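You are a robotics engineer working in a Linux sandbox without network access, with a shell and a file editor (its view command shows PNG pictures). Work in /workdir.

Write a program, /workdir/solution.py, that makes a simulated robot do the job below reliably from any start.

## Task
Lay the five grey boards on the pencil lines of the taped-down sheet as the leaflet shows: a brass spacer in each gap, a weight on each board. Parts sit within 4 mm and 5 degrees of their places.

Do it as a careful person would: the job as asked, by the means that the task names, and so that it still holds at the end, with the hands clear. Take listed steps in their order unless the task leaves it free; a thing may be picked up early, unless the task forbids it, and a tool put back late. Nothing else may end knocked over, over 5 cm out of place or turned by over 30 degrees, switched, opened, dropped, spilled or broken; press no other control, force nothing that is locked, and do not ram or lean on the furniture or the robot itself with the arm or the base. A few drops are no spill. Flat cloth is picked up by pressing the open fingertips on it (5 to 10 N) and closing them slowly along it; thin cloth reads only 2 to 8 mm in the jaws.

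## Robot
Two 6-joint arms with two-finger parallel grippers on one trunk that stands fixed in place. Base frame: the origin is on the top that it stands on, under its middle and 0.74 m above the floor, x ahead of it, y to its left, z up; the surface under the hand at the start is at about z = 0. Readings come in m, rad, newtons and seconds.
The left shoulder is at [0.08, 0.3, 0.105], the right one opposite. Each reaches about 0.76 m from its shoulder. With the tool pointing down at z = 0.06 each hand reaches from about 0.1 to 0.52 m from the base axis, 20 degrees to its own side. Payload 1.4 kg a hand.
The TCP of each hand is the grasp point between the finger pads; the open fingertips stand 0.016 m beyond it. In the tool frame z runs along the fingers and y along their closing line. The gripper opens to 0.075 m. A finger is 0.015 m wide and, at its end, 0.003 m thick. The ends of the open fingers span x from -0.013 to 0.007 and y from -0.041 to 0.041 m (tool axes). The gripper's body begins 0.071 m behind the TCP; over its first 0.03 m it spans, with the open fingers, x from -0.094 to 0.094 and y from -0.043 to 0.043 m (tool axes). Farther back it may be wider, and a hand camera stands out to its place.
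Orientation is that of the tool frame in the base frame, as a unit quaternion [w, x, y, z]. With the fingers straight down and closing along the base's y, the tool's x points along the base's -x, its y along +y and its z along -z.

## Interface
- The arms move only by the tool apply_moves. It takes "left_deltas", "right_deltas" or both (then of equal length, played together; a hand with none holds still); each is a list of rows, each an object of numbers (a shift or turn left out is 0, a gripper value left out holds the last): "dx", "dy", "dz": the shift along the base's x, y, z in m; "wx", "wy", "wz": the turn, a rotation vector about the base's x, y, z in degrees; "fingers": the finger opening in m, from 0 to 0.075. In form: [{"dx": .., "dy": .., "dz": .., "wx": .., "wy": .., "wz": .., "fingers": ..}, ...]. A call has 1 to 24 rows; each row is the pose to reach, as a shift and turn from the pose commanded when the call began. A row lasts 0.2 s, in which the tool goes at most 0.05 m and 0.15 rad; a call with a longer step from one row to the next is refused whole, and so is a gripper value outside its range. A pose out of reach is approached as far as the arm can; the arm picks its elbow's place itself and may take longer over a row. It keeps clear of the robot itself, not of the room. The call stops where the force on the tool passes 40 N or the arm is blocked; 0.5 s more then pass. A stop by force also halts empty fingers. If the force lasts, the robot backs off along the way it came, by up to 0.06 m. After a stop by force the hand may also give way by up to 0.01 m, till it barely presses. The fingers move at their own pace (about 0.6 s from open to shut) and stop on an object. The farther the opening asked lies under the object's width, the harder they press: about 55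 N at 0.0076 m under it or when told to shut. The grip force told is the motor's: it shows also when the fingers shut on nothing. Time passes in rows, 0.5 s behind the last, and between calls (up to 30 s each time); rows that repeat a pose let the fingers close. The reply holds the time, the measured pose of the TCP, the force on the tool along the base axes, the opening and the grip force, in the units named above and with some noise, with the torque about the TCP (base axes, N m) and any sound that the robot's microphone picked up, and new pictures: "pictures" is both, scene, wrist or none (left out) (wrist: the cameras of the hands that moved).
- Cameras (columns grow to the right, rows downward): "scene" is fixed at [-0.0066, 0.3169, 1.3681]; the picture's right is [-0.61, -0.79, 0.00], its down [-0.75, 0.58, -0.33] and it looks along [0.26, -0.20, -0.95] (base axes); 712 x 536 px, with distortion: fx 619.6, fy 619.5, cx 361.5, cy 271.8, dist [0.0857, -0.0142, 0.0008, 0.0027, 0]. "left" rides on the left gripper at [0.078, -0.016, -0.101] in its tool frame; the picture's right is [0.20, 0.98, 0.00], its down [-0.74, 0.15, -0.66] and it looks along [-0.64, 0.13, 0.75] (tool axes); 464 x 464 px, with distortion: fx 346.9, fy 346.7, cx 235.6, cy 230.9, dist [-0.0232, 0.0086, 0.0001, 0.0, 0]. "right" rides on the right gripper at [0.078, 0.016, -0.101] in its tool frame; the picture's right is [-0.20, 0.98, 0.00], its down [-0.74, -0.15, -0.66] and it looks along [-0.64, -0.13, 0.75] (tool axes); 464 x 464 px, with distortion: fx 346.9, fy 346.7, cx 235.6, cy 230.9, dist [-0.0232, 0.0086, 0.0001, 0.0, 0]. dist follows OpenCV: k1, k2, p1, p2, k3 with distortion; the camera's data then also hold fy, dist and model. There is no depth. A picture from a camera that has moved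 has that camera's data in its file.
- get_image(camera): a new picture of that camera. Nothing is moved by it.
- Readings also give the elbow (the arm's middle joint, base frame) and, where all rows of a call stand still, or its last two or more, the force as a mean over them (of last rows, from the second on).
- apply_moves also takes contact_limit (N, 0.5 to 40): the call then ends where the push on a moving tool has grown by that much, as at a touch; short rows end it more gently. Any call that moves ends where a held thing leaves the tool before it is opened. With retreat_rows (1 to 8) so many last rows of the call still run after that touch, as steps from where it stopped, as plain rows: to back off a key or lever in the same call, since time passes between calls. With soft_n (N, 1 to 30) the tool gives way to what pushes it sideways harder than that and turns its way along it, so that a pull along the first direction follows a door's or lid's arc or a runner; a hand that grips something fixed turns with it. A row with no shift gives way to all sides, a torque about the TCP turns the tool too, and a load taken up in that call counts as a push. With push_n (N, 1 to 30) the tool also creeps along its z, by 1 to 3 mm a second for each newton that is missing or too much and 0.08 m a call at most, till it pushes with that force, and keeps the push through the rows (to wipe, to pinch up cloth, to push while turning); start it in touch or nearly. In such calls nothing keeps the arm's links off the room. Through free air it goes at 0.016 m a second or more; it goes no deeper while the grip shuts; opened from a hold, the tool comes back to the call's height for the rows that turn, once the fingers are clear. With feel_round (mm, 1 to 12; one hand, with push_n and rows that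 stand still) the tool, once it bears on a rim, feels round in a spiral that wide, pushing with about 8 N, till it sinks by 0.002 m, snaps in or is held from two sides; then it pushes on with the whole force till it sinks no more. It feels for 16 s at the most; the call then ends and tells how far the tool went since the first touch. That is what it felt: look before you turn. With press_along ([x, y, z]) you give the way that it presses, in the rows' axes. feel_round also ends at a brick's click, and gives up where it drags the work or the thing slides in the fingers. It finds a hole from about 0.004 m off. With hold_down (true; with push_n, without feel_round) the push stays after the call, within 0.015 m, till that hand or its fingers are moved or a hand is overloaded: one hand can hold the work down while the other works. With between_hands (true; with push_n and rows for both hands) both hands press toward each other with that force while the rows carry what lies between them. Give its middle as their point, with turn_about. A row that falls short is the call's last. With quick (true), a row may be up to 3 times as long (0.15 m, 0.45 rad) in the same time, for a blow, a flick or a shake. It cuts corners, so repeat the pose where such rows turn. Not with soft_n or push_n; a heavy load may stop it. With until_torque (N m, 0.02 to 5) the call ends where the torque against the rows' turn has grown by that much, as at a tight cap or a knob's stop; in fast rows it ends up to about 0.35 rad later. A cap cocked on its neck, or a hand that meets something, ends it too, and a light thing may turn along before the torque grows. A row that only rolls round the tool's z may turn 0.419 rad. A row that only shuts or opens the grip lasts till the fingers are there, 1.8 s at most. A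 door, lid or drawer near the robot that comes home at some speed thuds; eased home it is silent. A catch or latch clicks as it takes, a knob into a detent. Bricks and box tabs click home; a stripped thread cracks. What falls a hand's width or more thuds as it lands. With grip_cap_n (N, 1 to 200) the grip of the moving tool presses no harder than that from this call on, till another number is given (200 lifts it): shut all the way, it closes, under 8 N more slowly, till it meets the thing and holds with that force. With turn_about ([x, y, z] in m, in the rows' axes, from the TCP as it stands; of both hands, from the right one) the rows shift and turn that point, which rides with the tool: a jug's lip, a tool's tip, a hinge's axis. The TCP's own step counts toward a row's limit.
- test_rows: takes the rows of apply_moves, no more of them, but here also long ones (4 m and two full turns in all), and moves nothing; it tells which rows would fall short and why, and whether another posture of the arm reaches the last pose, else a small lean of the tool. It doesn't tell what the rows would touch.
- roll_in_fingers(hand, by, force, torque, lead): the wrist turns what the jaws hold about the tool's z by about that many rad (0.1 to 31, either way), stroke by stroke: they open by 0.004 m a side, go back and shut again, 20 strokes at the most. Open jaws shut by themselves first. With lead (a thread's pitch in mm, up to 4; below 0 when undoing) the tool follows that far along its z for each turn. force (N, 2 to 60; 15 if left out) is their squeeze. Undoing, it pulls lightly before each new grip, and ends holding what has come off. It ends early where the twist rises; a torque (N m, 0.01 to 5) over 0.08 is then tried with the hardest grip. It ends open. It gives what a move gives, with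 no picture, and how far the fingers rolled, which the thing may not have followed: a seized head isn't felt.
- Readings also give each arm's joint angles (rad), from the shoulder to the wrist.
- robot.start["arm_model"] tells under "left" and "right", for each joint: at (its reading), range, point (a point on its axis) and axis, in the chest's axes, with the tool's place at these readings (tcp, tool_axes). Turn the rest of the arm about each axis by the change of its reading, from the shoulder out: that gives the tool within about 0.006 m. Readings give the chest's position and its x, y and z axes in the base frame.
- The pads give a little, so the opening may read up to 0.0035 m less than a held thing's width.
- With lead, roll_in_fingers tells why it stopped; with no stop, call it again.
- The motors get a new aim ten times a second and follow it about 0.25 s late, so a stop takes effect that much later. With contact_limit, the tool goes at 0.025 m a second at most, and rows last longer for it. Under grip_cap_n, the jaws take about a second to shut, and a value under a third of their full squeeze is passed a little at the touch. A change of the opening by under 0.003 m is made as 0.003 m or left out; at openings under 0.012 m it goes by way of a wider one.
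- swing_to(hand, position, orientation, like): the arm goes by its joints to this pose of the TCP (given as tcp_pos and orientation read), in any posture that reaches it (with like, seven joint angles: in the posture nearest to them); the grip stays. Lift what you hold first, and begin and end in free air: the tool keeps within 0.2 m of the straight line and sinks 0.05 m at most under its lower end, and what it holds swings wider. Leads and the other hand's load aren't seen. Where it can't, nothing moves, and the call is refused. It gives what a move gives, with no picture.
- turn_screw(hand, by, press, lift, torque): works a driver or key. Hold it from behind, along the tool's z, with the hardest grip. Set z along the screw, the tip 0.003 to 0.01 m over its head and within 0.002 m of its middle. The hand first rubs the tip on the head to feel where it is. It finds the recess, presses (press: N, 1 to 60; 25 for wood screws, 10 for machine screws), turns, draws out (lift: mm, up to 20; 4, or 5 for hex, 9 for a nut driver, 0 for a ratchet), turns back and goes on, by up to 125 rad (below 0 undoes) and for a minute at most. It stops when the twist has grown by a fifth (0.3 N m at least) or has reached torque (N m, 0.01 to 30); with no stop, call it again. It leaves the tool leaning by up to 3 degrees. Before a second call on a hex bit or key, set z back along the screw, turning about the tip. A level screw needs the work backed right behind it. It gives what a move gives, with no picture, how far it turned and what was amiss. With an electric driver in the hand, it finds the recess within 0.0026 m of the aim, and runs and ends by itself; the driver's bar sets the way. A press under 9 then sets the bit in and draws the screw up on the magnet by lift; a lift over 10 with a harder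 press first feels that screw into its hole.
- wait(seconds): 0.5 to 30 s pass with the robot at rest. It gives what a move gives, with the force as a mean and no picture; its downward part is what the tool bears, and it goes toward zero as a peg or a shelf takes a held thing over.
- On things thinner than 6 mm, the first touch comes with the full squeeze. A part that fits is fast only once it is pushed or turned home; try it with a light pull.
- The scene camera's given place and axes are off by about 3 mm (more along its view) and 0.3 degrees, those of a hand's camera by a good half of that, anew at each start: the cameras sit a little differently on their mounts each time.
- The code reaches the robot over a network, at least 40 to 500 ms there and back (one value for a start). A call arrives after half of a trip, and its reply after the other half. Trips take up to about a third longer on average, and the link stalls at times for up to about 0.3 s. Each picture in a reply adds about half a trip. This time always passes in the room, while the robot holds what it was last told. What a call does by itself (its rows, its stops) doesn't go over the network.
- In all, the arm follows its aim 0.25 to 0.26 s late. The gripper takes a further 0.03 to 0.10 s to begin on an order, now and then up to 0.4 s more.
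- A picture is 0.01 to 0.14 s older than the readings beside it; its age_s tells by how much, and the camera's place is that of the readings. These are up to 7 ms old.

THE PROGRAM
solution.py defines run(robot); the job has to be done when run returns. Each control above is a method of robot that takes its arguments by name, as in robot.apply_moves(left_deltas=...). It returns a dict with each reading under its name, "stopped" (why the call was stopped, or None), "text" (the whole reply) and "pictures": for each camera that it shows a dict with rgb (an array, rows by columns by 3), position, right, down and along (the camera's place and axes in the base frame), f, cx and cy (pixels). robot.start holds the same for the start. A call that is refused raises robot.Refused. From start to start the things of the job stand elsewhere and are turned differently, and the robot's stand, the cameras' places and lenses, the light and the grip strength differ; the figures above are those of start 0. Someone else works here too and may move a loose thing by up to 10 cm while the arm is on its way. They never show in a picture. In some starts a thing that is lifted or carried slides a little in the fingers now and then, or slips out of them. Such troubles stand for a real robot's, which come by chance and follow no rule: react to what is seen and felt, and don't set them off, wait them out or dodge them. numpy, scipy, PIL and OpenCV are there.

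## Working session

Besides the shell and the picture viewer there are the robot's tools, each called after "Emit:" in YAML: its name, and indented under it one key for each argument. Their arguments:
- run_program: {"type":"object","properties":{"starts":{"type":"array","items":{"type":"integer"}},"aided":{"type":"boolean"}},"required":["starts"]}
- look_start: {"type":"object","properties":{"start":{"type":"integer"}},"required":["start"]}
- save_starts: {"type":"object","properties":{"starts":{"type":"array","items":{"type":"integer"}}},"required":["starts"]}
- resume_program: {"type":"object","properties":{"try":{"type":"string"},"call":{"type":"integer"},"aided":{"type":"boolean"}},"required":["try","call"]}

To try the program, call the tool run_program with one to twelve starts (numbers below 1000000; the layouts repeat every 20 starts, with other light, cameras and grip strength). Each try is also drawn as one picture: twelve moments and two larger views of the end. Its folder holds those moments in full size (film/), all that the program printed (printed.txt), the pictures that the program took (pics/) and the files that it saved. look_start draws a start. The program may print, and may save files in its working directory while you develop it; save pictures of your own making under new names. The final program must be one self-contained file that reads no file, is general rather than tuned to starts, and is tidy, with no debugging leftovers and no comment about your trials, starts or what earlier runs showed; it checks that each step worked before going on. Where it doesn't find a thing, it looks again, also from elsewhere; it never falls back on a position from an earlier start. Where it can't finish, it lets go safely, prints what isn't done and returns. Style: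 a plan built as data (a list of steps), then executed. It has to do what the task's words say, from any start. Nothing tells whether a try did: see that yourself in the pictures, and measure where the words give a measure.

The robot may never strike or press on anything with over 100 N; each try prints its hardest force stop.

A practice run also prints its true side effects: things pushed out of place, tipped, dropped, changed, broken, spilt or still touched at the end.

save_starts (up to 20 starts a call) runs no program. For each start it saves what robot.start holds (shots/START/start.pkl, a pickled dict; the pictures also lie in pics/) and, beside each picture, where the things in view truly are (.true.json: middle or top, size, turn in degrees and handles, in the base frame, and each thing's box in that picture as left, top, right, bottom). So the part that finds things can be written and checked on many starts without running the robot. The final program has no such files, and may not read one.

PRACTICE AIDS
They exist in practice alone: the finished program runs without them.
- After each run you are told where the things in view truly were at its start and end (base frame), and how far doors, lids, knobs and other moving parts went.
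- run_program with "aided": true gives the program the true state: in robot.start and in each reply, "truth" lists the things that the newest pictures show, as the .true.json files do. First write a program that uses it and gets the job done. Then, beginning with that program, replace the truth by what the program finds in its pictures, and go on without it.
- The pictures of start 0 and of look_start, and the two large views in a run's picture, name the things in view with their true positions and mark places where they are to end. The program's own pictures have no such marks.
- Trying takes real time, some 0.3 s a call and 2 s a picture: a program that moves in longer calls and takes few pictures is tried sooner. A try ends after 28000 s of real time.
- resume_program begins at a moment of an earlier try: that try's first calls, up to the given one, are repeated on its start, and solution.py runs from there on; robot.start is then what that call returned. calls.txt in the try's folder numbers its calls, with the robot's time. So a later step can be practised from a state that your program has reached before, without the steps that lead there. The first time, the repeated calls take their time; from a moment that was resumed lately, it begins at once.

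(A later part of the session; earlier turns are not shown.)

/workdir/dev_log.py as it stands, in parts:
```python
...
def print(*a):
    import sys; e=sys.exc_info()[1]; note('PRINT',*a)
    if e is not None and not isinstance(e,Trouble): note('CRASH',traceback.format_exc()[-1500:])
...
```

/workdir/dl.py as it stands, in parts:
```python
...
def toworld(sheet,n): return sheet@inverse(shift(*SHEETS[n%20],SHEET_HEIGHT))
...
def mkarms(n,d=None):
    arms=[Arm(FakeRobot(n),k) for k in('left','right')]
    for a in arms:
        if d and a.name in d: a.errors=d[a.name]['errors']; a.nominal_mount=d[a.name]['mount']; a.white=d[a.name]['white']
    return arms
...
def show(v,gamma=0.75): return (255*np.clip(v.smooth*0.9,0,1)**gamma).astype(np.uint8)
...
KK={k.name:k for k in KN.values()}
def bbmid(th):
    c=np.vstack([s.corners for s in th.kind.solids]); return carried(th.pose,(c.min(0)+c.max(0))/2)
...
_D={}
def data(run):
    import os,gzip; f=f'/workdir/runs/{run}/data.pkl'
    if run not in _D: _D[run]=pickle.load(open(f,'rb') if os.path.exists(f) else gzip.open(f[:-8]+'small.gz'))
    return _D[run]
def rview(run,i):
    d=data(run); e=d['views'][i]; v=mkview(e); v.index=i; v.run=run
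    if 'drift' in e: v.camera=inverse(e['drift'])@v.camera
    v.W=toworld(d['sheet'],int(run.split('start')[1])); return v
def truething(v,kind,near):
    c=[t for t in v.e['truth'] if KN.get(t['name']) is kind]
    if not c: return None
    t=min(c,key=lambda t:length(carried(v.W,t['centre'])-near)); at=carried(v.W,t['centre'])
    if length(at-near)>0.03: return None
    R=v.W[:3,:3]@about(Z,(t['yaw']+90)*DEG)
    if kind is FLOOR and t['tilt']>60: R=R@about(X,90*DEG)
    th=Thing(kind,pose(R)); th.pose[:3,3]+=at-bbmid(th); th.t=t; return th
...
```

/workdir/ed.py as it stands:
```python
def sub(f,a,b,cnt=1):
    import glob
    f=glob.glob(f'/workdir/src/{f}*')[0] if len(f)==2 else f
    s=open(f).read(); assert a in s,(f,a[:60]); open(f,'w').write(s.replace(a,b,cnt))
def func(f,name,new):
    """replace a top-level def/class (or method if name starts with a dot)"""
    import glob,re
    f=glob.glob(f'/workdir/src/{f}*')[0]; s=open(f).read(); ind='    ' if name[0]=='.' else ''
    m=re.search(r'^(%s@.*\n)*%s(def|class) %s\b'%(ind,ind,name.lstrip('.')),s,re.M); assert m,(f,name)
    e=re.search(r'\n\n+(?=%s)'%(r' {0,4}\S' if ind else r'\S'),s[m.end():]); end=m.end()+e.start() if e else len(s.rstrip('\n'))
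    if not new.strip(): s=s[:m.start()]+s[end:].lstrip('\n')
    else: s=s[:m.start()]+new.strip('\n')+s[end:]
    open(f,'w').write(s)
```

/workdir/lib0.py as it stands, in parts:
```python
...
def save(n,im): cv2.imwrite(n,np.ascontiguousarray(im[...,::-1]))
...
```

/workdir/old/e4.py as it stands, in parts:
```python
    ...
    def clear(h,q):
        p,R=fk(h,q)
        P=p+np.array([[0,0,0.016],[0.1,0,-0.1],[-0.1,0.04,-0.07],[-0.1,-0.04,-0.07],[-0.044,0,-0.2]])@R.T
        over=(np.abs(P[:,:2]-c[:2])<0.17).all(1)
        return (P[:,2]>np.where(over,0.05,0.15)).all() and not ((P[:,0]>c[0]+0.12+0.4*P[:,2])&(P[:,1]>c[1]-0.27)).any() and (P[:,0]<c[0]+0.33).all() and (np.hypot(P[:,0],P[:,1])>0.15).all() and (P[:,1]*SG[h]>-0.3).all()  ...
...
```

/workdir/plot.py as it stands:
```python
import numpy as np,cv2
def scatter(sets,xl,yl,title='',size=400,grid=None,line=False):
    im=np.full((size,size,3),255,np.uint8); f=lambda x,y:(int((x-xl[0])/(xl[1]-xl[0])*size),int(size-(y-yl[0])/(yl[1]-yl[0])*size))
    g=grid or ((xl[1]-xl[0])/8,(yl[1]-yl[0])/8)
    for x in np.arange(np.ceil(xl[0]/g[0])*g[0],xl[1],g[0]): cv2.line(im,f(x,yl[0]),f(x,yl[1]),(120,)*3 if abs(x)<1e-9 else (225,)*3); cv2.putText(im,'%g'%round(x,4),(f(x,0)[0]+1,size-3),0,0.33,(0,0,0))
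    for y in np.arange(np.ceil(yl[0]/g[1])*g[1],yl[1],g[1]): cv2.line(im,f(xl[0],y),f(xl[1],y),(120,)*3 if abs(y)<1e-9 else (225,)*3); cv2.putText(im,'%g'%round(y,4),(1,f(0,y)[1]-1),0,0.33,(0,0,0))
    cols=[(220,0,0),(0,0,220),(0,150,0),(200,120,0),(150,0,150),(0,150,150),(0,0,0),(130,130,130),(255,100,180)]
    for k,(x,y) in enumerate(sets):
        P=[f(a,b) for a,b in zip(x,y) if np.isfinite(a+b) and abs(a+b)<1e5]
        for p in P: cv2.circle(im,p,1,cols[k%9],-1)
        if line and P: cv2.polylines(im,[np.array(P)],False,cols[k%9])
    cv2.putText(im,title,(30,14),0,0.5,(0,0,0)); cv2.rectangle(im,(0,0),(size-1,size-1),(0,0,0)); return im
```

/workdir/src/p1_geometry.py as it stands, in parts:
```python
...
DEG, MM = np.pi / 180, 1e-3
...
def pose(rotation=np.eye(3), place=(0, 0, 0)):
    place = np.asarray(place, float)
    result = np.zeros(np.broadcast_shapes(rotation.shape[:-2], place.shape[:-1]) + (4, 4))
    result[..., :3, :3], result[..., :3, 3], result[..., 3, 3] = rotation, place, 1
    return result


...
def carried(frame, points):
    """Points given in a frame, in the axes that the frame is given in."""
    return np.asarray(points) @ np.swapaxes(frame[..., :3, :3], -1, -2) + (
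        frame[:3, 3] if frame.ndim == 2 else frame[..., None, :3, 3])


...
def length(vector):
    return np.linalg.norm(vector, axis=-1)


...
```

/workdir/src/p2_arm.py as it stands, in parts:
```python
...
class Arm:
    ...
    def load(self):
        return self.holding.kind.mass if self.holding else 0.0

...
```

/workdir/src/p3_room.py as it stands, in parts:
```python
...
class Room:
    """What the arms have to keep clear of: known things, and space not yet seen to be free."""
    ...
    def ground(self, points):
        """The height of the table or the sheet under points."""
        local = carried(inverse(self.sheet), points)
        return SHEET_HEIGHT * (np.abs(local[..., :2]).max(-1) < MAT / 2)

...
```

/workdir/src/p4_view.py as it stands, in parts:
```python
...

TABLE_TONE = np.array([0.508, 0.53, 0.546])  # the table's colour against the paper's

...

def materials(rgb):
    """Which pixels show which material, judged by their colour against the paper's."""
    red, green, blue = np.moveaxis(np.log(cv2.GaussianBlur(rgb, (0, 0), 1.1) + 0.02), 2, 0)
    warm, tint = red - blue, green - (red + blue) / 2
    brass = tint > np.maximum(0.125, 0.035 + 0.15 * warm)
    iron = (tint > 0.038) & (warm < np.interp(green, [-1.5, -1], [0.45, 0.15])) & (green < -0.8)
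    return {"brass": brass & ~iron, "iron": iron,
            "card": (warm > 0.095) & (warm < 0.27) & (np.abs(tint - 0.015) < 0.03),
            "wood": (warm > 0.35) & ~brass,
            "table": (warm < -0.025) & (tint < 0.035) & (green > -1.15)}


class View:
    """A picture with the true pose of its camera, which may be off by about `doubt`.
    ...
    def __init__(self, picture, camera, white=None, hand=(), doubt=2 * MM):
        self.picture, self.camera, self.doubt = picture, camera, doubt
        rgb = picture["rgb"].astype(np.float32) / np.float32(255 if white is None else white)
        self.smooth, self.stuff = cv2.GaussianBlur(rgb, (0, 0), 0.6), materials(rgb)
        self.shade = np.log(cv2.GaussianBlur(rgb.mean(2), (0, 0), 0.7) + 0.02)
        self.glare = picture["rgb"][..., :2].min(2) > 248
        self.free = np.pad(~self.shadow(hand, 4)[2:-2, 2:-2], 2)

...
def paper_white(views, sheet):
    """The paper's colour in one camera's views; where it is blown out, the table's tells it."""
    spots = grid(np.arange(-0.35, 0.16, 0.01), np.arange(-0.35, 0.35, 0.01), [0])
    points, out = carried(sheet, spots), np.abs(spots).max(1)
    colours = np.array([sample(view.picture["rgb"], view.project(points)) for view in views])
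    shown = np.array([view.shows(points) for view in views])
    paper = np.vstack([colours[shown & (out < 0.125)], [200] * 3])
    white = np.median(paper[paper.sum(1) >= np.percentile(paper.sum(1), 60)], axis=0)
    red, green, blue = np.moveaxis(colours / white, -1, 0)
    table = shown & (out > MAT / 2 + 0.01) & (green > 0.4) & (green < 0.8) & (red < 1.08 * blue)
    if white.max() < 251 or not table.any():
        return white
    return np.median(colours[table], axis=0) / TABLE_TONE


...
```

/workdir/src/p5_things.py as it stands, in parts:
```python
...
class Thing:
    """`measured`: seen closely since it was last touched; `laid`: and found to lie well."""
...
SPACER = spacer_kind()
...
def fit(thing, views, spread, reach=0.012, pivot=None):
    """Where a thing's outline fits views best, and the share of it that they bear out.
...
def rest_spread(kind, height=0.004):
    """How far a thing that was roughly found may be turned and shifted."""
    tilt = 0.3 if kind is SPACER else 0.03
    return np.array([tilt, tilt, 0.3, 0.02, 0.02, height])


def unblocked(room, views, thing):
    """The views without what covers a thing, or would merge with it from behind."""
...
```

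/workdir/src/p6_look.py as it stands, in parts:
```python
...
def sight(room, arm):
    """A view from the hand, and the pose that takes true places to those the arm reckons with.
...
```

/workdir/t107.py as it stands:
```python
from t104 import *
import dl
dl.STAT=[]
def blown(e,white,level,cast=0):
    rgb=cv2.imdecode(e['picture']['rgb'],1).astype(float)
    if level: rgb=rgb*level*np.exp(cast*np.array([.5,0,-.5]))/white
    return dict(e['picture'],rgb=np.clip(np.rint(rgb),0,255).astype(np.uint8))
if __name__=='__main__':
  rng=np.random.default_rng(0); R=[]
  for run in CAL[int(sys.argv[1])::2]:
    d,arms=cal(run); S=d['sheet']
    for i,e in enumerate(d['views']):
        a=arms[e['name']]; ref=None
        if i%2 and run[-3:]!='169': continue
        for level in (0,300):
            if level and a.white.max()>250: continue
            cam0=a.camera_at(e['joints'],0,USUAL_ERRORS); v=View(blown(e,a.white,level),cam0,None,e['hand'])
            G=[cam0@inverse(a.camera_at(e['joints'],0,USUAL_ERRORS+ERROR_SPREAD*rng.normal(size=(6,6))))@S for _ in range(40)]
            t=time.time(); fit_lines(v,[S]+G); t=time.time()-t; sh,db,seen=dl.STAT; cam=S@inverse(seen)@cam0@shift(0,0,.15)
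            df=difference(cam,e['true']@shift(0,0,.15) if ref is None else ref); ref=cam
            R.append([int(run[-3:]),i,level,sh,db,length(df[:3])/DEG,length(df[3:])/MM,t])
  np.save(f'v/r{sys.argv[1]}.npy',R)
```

View /workdir/v/a.png

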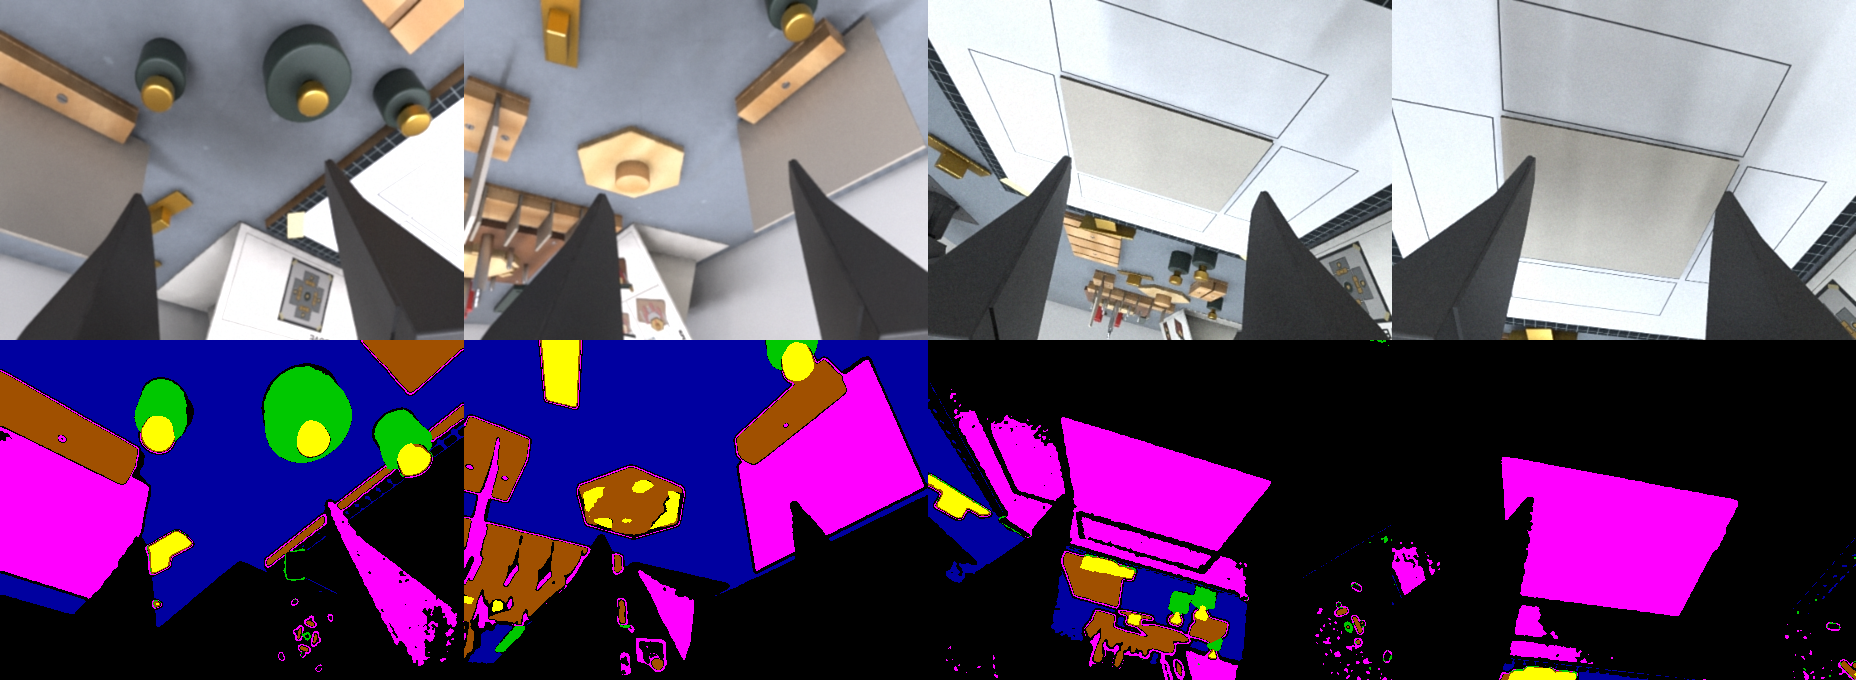

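```bash
cd /workdir && python - <<'E'
from ed import *
sub('p4','''        self.smooth, self.stuff =''','''        rgb = np.where(picture["rgb"] > 248, rgb.max(2, keepdims=True), rgb)  # blown-out channels
        self.smooth, self.stuff =''')
E
cat src/p8_handle.py; OMP_NUM_THREADS=1 python t115.py
```

```text
# ---------------------------------------------------------------- handling things

SQUEEZE = {LARGE_WEIGHT: 40, SMALL_WEIGHT: 30, SPACER: 30, FLOOR: 20, LONG_WALL: 10, SHORT_WALL: 10}
PRESS = 2 * MM  # the arm gives by about a millimetre for each newton
SHUT = 0.8 * MM  # fingers that read less than this hold nothing
RUN_UP, PAD_GIVE = 0.006, 0.4 * MM
HOLD_SPREAD = np.array([1.5 * DEG, 4 * DEG, 1 * DEG, 1.5 * MM, 0.5 * MM, 1.5 * MM])


def above_ground(room, tool, width, least):
    """The tool pose, raised as far as needed to keep the fingertips so high over the ground."""
    tips = fingertips(tool, width)
    return shift(0, 0, max((room.ground(tips) + least - tips[:, 2]).max(), 0)) @ tool


def standoff(arm, tool):
    """The pose from which the fingers come in: as far back along them as the arm can go."""
    tools = tool @ shift(np.outer(np.linspace(-APPROACH, -0.014, 5), Z))
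    return tools[np.argmax(arm.solve(tools)[1] > 0.01)]


def come_in(room, arm, tool, opening, aim):
    """Bring the open fingers in along a tool pose, and end with an aim at or below it."""
    travel(room, arm, arm.postures(standoff(arm, tool)), opening)
    arm.settle(tool @ shift(0, 0, -0.014), 2.5 * MM)
    arm.ease(line(arm.tool, aim, 0.003), shake=1.3, rest=4)
    if length(difference(tool, arm.tool)[3:]) > 0.007:
        raise Trouble(f"the {arm.name} fingers met something")


def into_gap(room, thing, tool, opening):
    """The tool pose, shifted sideways if a fingertip would else come down on another board."""
    offsets = np.linspace(-0.007, 0.007, 29)
    tools = tool @ shift(np.outer(offsets, Y))
    faces = np.outer([-1, 1], opening / 2 + FINGER[0, 1:3]).ravel()
    tips = carried(tools, grid(FINGER[0, 3:], faces, FINGER[0, :1]))
    away = [board.kind.solids[0].distance(carried(inverse(board.pose), tips) * [1, 1, 0]).min(1)
            for board in room.things if board.flat or board is thing]
    return tools[(np.minimum(np.min(away, axis=0), 0.003) - 0.05 * np.abs(offsets)).argmax()]


def squared(held):
    """A pose in the tool frame, after the pads have turned and centred the thing between them."""
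    axis = held[:3, np.abs(held[1, :3]).argmax()]
    normal = np.cross(axis, Y) * np.sign(axis[1])
    held = pose(about(unit(normal), np.arcsin(length(normal)))) @ held
    return shift(0, -held[1, 3], 0) @ held


def pick(room, move):
    """Take hold of a thing and lift it; tells False if, seen closely, it needs another grip."""
    arm, thing, grip = move.arm, move.thing, move.grip
    grasp = inverse(thing.pose) @ move.tool
    drift = locate(room, arm, thing, close_ups(room, arm, thing, move.tool))
    tool = thing.pose @ grasp
    if access(room, arm, tool[None], grip.opening, thing)[0] == np.inf:
        return False
    tool = drift @ (into_gap(room, thing, tool, grip.opening) if thing.flat else tool)
    thing.measured = False
    come_in(room, arm, above_ground(room, tool, grip.opening, 0), grip.opening,
            above_ground(room, tool, grip.opening, -2 * MM))
    held = inverse(arm.tool) @ drift @ thing.pose
    arm.grip(0, grip_cap_n=SQUEEZE[thing.kind])
    if not max(0.5 * grip.width - 0.004, SHUT) < arm.width < 1.4 * grip.width + 0.004:
        raise Trouble(f"the fingers did not get hold of the {thing.kind.name}")
    arm.holding, arm.held = thing, squared(held)
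    arm.ease(line(arm.tool, shift(0, 0, LIFT) @ arm.tool, 0.004), shake=1.0, rest=0)
    return True


def check_hold(room, arm, chance):
    """Measure how the thing sits in the fingers, for it may slide; gives the look's drift."""
    view, drift = sight(room, arm)
    kind, view = arm.holding.kind, unblocked(room, [view], arm.holding)[0]
    views = [view.but(camera=arm.mount(), doubt=0.05 * MM)]
    held, borne = fit(Thing(kind, arm.held), views, HOLD_SPREAD, 0.005, 0 * X)
    for _ in range(20 * (borne < 0.5)):
        slid = nudged(np.eye(4), chance.normal(0, 3 * HOLD_SPREAD) * [0, 1, 0, 1, 0, 1]) @ arm.held
        other, better = fit(Thing(kind, slid), views, HOLD_SPREAD, 0.008, 0 * X)
        if better > max(borne + 0.1, 0.55):
            held, borne = other, better
    if borne > 0.35:
        arm.held, arm.holding.pose = held, arm.tool @ held
    return drift


def release_pose(room, arm, goal, exact):
    """The best tool pose in which to let go of the held thing."""
    thing = arm.holding
    frames, extra = set_downs(thing.kind, goal, exact)
    tools = frames[:, None] @ thing.kind.symmetries @ inverse(arm.held)
    costs = access(room, arm, tools, release_opening(thing.kind, arm.width), thing) + extra[:, None]
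    nearness = 1 / (1 + 20 * length(goal[:3, 3] - thing.middle))
    costs += 2 * nearness * length(difference(tools, arm.tool)[..., :3])
    if costs.min() == np.inf:
        raise Trouble(f"the {thing.kind.name} cannot be set down as it is held")
    return tools[np.unravel_index(costs.argmin(), costs.shape)]


def put(room, arm, goal, exact, chance):
    """Set the held thing down and withdraw."""
    thing, drift = arm.holding, np.eye(4)
    travel(room, arm, raised(arm, arm.postures(release_pose(room, arm, goal, exact)), 0.035))
    if thing.kind is not FLOOR:
        drift = check_hold(room, arm, chance)
    tool = release_pose(room, arm, goal, exact)
    if length(difference(tool, arm.tool)[:3]) > 15 * DEG:
        travel(room, arm, raised(arm, arm.postures(tool), 0.035))
    arm.settle(shift(0, 0, 0.009) @ drift @ above_ground(room, tool, arm.width, 0))
    if thing.kind is not FLOOR:
        drift = check_hold(room, arm, chance)
        tool = release_pose(room, arm, goal, exact)
    tool = drift @ above_ground(room, shift(0, 0, -1.5 * MM) @ tool, arm.width, 0.5 * MM)
    over = shift(0, 0, arm.tool[2, 3] - tool[2, 3]) @ tool
    arm.ease([over, over, *line(over, tool, 0.0015)], shake=1.3, rest=5)
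    let_go(room, arm)
    thing.pose = goal if exact else inverse(drift) @ thing.pose


def let_go(room, arm):
    thing, arm.holding = arm.holding, None
    arm.relax()
    if thing.kind is FLOOR and abs(arm.tool[2, 1]) > 0.5:
        slip_out(room, arm)
    else:
        arm.grip(release_opening(thing.kind, arm.width + 0.001))
        arm.glide(standoff(arm, arm.tool), 0.006)


def slip_out(room, arm):
    """Lower the floor board's near edge on the lower finger, and draw that out from under it."""
    tool = arm.tool
    arm.glide(above_ground(room, tool, WIDEST, 2 * MM), fingers=WIDEST)
    arm.grip(WIDEST)
    tips = fingertips(tool, WIDEST)
    tip, ahead = tips[tips[:, 2].argmin()], unit(tool[:3, 2] * [1, 1, 0])
    pitched = turned(tool, tip, about(np.cross(Z, ahead), np.array([20, 14, 8, 0]) * DEG))
    pitched = pitched[np.argmax(arm.solve(shift(0, 0, 0.02) @ pitched)[1] > 0.03)]
    pitched = above_ground(room, shift(0, 0, -0.02) @ pitched, WIDEST, 2 * MM)
    arm.glide(pitched)
    arm.glide(shift(-0.03 * ahead) @ pitched, 0.008)
    arm.glide(shift(-0.035 * ahead + 0.025 * Z) @ pitched)


def still_held(arm):
    """Whether the fingers, shut anew, still stop on something."""
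    arm.grip(0)
    return arm.width > SHUT


def put_down_anywhere(room, arm):
    """Lower the held thing until it touches whatever is under it, and let go."""
    lowest = np.vstack(arm.holding.hulls())[:, 2].min()
    with suppress(Trouble):
        arm.glide(shift(0, 0, room.ground(arm.tool[:3, 3]) - lowest) @ arm.tool, contact_limit=15)
    let_go(room, arm)


def nearest_like(thing, goal):
    """Of the poses that look the same as the thing's, the one nearest to a goal."""
    frames = thing.pose @ thing.kind.symmetries
    return frames[length(difference(frames, goal)[:, :3]).argmin()]


def best_push(room, arms, thing, goal, whim):
    """The arm, grip, edge and end pose of a push that helps a flat board to a goal, or None.

    A board that has little way to go but is askew is pushed past its goal, to be pushed back.
    """
    off = difference(inverse(goal) @ nearest_like(thing, goal), np.eye(4)) * [0, 0, 1, 1, 1, 0]
    thing.pose, yaw = goal @ nudged(np.eye(4), off), np.clip(-off[2], -0.4, 0.4)
    edges, pushes = np.array([X, Y, -X, -Y]), []
    beyond = edges @ about(Z, -off[2]) @ off[3:]
    ways = np.maximum(beyond, (0.2 * abs(yaw) + beyond) / 2)
    for outward, way in zip(edges, ways):
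        if way < min(0.5 * ways.max() + 0.4 * MM, ways.max()):
            continue
        end = thing.pose @ pose(about(Z, yaw), -way * outward)
        grips = pushing_grips(thing.kind, outward)
        ends = np.array([thing.pose @ shift(RUN_UP * outward), end])
        tools = ends[:, None] @ [grip.tool for grip in grips]
        tips = fingertips(shift(0, 0, 1.5 * MM) @ tools[0], grips[0].opening)
        blocked = room.clearance(tips, thing).min(-1) < 0.5 * MM
        for arm in arms:
            costs = access(room, arm, tools, grips[0].opening, thing).sum(0) + whim(arm, grips)
            costs += np.where(blocked, np.inf, [grip.cost for grip in grips])
            costs -= 40 * np.sqrt(way / MM)
            pushes.append((costs.min(), arm, grips[costs.argmin()], outward, end))
    cost, *how = min(pushes, key=lambda entry: entry[0])
    return how if cost < np.inf else None


def push(room, arm, thing, grip, outward, end):
    """Push a flat board by one edge with both fingertips."""
    drift = locate(room, arm, thing, close_ups(room, arm, thing, thing.pose @ grip.tool))
    start, thing.measured = drift @ thing.pose @ shift(RUN_UP * outward) @ grip.tool, False
    come_in(room, arm, start, grip.opening, shift(0, 0, -PRESS) @ start)
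    ahead = -end[:3, :3] @ outward
    target = drift @ shift(PAD_GIVE * ahead) @ end @ grip.tool
    last, aim = shift(0, 0, -PRESS) @ start, shift(-MM * ahead - PRESS * Z) @ target
    for _ in range(6):
        arm.ease(line(last, aim, 0.002), shake=1.0, rest=4)
        rest = difference(target, arm.tool) * [0, 0, 1, 1, 1, 0]
        if rest[3:] @ ahead < 0.4 * MM:
            break
        last, aim = aim, nudged(aim, 0.8 * rest)
    arm.glide(shift(-0.004 * ahead + 0.003 * Z) @ arm.tool, 0.003)
    arm.glide(standoff(arm, arm.tool), 0.006)
    thing.pose = end


029_start169 31 14 
029_start170 30 14 
431.192
```

```bash
cd /workdir && cat > t116.py <<'E'
from t107 import *
import dl
def replay(run,d,arms,i,level,cast,skip):
    e=d['views'][i]; a=arms[e['name']]; a.tool=e['tool']; room=Room.__new__(Room); room.sheet=d['sheet']
    room.things=[Thing(KK[n],p,l) for n,p,l,h in e['things']]
    w=a.white if not level else level*np.exp(cast*np.array([.5,0,-.5]))
    dl.hand_view=lambda arm:View(blown(e,a.white,level,cast),e['camera'],w,e['hand'])
    return room,*sight(room,a)
if __name__=='__main__':
  R=[]
  for run in sys.argv[2:]:
    d=data(run); arms={a.name:a for a in mkarms(int(run[-3:]),d)}
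    for tag,kn,idx,p0,p1,b in d['fits']:
        if tag!='locate': continue
        for k,(level,cast) in enumerate(((0,0),(300,-.1),(300,.12))):
            V=[]
            for i in idx: room,v,drift=replay(run,d,arms,i,level,cast,0); V.append(v)
            th=min([t for t in room.things if t.kind.name==kn],key=lambda t:length(t.pose[:3,3]-p0[:3,3])); V[-1].doubt=.1*MM; on=room.ground(th.middle)>0
            fr,bo=fit(th,unblocked(room,V,th),rest_spread(th.kind,.004 if not on else .002 if th.kind is SPACER else .0003),.012)
            v.e=d['views'][i]; v.W=toworld(d['sheet'],int(run[-3:])); tt=truething(v,th.kind,th.middle)
            if tt is None: continue
            m=bbmid(Thing(th.kind,fr)); dv=carried(drift,m)-m
            if not k: m0,dv0=m,dv
            R.append([int(run[-3:]),idx[0],list(KK).index(kn),on,k,b,bo,length((bbmid(Thing(th.kind,p1))-bbmid(tt))[:2])*1e3,length((m-bbmid(tt))[:2])*1e3,length(m-m0)*1e3,length(dv-dv0)*1e3])
    dl._D.clear()
  np.save(f'v/r{sys.argv[1]}.npy',R)
E
cat > t117.py <<'E'
import numpy as np
np.set_printoptions(precision=2,suppress=True,linewidth=170)
R=np.vstack([np.load('v/r0.npy'),np.load('v/r1.npy')]); P=lambda x,q=(50,90,100):np.percentile(x,q)
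for on in(0,1):
  for k in range(3):
    r=R[(R[:,3]==on)&(R[:,4]==k)]
    if not k: print('old',len(r),P(r[:,5],(0,10,50)),P(r[:,7]))
    print(on,k,'borne',P(r[:,6],(0,10,50)),'err',P(r[:,8]),'vs plain',P(r[:,9]),'drift',P(r[:,10]))
print(R[(R[:,6]<.55)|(R[:,9]>1.3)][:14])
E
export OMP_NUM_THREADS=1; python t116.py 0 029_start164 029_start173 & python t116.py 1 029_start174 029_start178; wait; python t117.py
```

```text
old 58 [0.13 0.71 0.89] [ 1.12  2.39 24.04]
0 0 borne [0.05 0.72 0.89] err [ 1.11  2.46 19.17] vs plain [0. 0. 0.] drift [0. 0. 0.]
0 1 borne [0.06 0.73 0.89] err [ 1.09  2.53 18.84] vs plain [0.03 0.14 0.39] drift [0.   0.   0.24]
0 2 borne [0.05 0.71 0.89] err [ 1.11  2.37 15.07] vs plain [0.02 0.19 4.48] drift [0.   0.   0.51]
old 105 [0.4  0.74 0.85] [0.65 1.25 3.93]
1 0 borne [0.41 0.76 0.86] err [0.6  1.13 4.35] vs plain [0. 0. 0.] drift [0. 0. 0.]
1 1 borne [0.44 0.74 0.85] err [0.59 1.12 4.31] vs plain [0.08 0.4  1.28] drift [0.08 0.38 0.82]
1 2 borne [0.39 0.6  0.82] err [0.58 1.16 4.34] vs plain [0.1  0.47 1.13] drift [0.1  0.54 1.13]
[[174.    76.     1.     1.     1.     0.86   0.54   0.65   1.01   0.48   0.29]
 [174.    76.     1.     1.     2.     0.86   0.48   0.65   1.03   0.56   0.28]
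 [174.   138.     5.     0.     0.     0.56   0.53   1.53   1.42   0.     0.  ]
 [174.   138.     5.     0.     2.     0.56   0.53   1.53   1.44   0.02   0.  ]
 [178.    70.     1.     1.     2.     0.84   0.52   0.47   0.38   0.45   0.08]
 [178.    95.     2.     1.     1.     0.81   0.55   1.13   1.34   0.18   0.12]
 [178.    95.     2.     1.     2.     0.81   0.39   1.13   1.42   0.18   0.11]
 [178.   115.     3.     0.     0.     0.13   0.05  24.04  19.17   0.     0.  ]
 [178.   115.     3.     0.     1.     0.13   0.06  24.04  18.84   0.39   0.  ]
 [178.   115.     3.     0.     2.     0.13   0.05  24.04  15.07   4.48   0.  ]
 [178.   143.     3.     1.     0.     0.4    0.41   3.93   4.35   0.     0.  ]
 [178.   143.     3.     1.     1.     0.4    0.44   3.93   4.31   0.09   0.22]
 [178.   143.     3.     1.     2.     0.4    0.44   3.93   4.34   0.08   0.17]
 [178.   149.     1.     1.     2.     0.78   0.5    0.22   0.38   0.14   0.42]]
```

```bash
cd /workdir && python - <<'E'
from ed import *
sub('p4','''        rgb = picture["rgb"].astype(np.float32) / np.float32(255 if white is None else white)
        rgb = np.where(picture["rgb"] > 248, rgb.max(2, keepdims=True), rgb)  # blown-out channels
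''','''        rgb = balanced(picture["rgb"], BLOWN if white is None else white)
''')
sub('p4','.min(2) > 248','.min(2) > BLOWN')
sub('p4','white.max() < 251','white.max() < BLOWN')
sub('p4',"TABLE_TONE = np","BLOWN = 248  # a pixel's value above this may have been cut off\nTABLE_TONE = np")
sub('p4','def materials(rgb):','''def balanced(rgb, white):
    """Colours against the paper's; a channel that is blown out is made up from the others."""
    blown, rgb = rgb > BLOWN, rgb.astype(np.float32) / np.float32(white)
    rgb = np.where(blown, rgb.max(2, keepdims=True), rgb)
    red, green, blue = np.moveaxis(rgb, 2, 0)
    rgb[..., 0] = np.maximum(red, blown[..., 0] * np.minimum(2 * green - blue, 1.09 * green))
    return rgb


def materials(rgb):''')
E
export OMP_NUM_THREADS=1; python t116.py 0 029_start164 029_start173 & python t116.py 1 029_start174 029_start178; wait; python t117.py
```

```text
old 58 [0.13 0.71 0.89] [ 1.12  2.39 24.04]
0 0 borne [0.05 0.72 0.89] err [ 1.11  2.46 19.17] vs plain [0. 0. 0.] drift [0. 0. 0.]
0 1 borne [0.06 0.73 0.89] err [ 1.09  2.53 18.84] vs plain [0.03 0.14 0.39] drift [0.   0.   0.24]
0 2 borne [0.05 0.71 0.89] err [ 1.12  2.37 15.07] vs plain [0.02 0.14 4.48] drift [0.   0.   0.39]
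old 105 [0.4  0.74 0.85] [0.65 1.25 3.93]
1 0 borne [0.41 0.76 0.86] err [0.58 1.13 4.35] vs plain [0. 0. 0.] drift [0. 0. 0.]
1 1 borne [0.43 0.73 0.85] err [0.59 1.11 4.29] vs plain [0.09 0.44 1.24] drift [0.08 0.34 0.81]
1 2 borne [0.43 0.74 0.86] err [0.61 1.11 4.34] vs plain [0.06 0.32 1.31] drift [0.06 0.19 0.93]
[[174.    76.     1.     1.     1.     0.86   0.54   0.65   1.03   0.51   0.28]
 [174.   138.     5.     0.     0.     0.56   0.53   1.53   1.42   0.     0.  ]
 [174.   138.     5.     0.     2.     0.56   0.53   1.53   1.44   0.02   0.  ]
 [178.   115.     3.     0.     0.     0.13   0.05  24.04  19.17   0.     0.  ]
 [178.   115.     3.     0.     1.     0.13   0.06  24.04  18.84   0.39   0.  ]
 [178.   115.     3.     0.     2.     0.13   0.05  24.04  15.07   4.48   0.  ]
 [178.   143.     3.     1.     0.     0.4    0.41   3.93   4.35   0.     0.  ]
 [178.   143.     3.     1.     1.     0.4    0.43   3.93   4.29   0.08   0.22]
 [178.   143.     3.     1.     2.     0.4    0.43   3.93   4.34   0.14   0.17]
 [178.   160.     3.     1.     2.     0.9    0.87   1.55   1.41   1.31   0.82]]
```

```bash
cd /workdir && cat > t118.py <<'E'
from dl import *
import gzip
run='029_start171'; d=data(run); ims=[]
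for i in (113,114,115,116,117,118,120,122):
    v=rview(run,i); im=show(v); cv2.putText(im,f"{i} {v.tag} {v.name}",(5,380),0,.6,(255,255,0),2); ims.append(im[:400,:464])
cv2.imwrite('v/a.png',np.vstack([np.hstack(ims[:4]),np.hstack(ims[4:])])[...,::-1])
s=pickle.load(gzip.open(f'runs/{run}/small.gz')); last=None
for i,e in enumerate(s['views']):
    L=[(n[0],tuple((p[:3,3]*1e3).round().astype(int).tolist()),round(np.degrees(np.arctan2(p[1,0],p[0,0]))%180)) for n,p,l,h in e['things'] if 'wall' in n and not l]
    if i>110 and L!=last: print(i,L); last=L
print([(t['name'],t['centre'],t['yaw'],t['tilt']) for t in d['views'][117]['truth'] if 'wall' in t['name']])
E
python t118.py; python ev.py 029_start171 330 2000 | sed 's/NOWAY right [^]]*] [^]]*]/NW/g' | cut -c1-1200; grep -c NOWAY runs/029*/events.txt
```

```text
111 [('s', (275, 263, 49), 90)]
112 [('s', (274, 262, 25), 90)]
113 [('s', (274, 262, 17), 90)]
117 [('l', (372, 350, 13), 0)]
119 []
164 [('l', (371, 174, 13), 1)]
208 [('l', (371, 174, 13), 1), ('l', (372, 350, 13), 0)]
212 [('l', (371, 174, 13), 1), ('s', (383, 349, 12), 180)]
216 [('s', (383, 349, 12), 180)]
262 [('s', (384, 349, 12), 0)]
302 [('l', (371, 174, 14), 1), ('s', (385, 351, 12), 0)]
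307 [('l', (371, 174, 13), 1), ('s', (385, 351, 12), 0)]
309 [('s', (385, 351, 12), 0)]
[('long wall board', [0.375, 0.172, 0.013], -89.0, 0), ('long wall board', [0.376, 0.348, 0.013], -90.0, 0), ('short wall board', [0.326, 0.328, 0.016], -156.0, 0), ('short wall board', [0.472, 0.259, 0.013], 0.0, 0), ('small wall board', [0.31, -0.415, 0.029], -90.0, 0)]
 p111(.00,0mm,0°) p112(.00,0mm,0°) put stock13 l117(.60,1mm,1°) => 0.53 [1.4 1.0 0.0] [0.6 0.3 0.0] stock13 NW stock14 stock14 !no short wall was found stock14 l212(.76,1mm,1°) => 0.18 [0.3 -0.7 -0.1] [-0.3 -0.9 -0.1] l214(.84,1mm,1°) => 0.48 [0.4 -0.1 0.4] [0.9 -0.2 0.7] stock14 stock15 stock14 !no long wall was found stock14 l307(.85,0mm,1°) => 0.43 [0.3 -0.3 0.2] [0.1 -0.0 0.7] stock14 NW NW NW NW NW NW NW NW NW NW NW NW NW NW NW NW stock14 NW !the right arm has no clear way NW !the right arm has no clear way NW !the right arm has no clear way NW !the right arm has no clear way NW !the right arm has no clear way NW !the right arm has no clear way NW !the right arm has no clear way NW !the right arm has no clear way NW !the right arm has no clear way NW !the right arm has no clear way NW !the right arm has no clear way !too many tries to lay large weight (middle). NW !lay large weight (middle), lay long wall (left), lay short wall (near) END 353 views
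runs/029_start160/events.txt:0
runs/029_start162/events.txt:0
runs/029_start164/events.txt:0
runs/029_start165/events.txt:0
runs/029_start166/events.txt:0
runs/029_start167/events.txt:0
runs/029_start169/events.txt:0
runs/029_start170/events.txt:0
runs/029_start171/events.txt:29
runs/029_start173/events.txt:0
runs/029_start174/events.txt:0
runs/029_start178/events.txt:0
```

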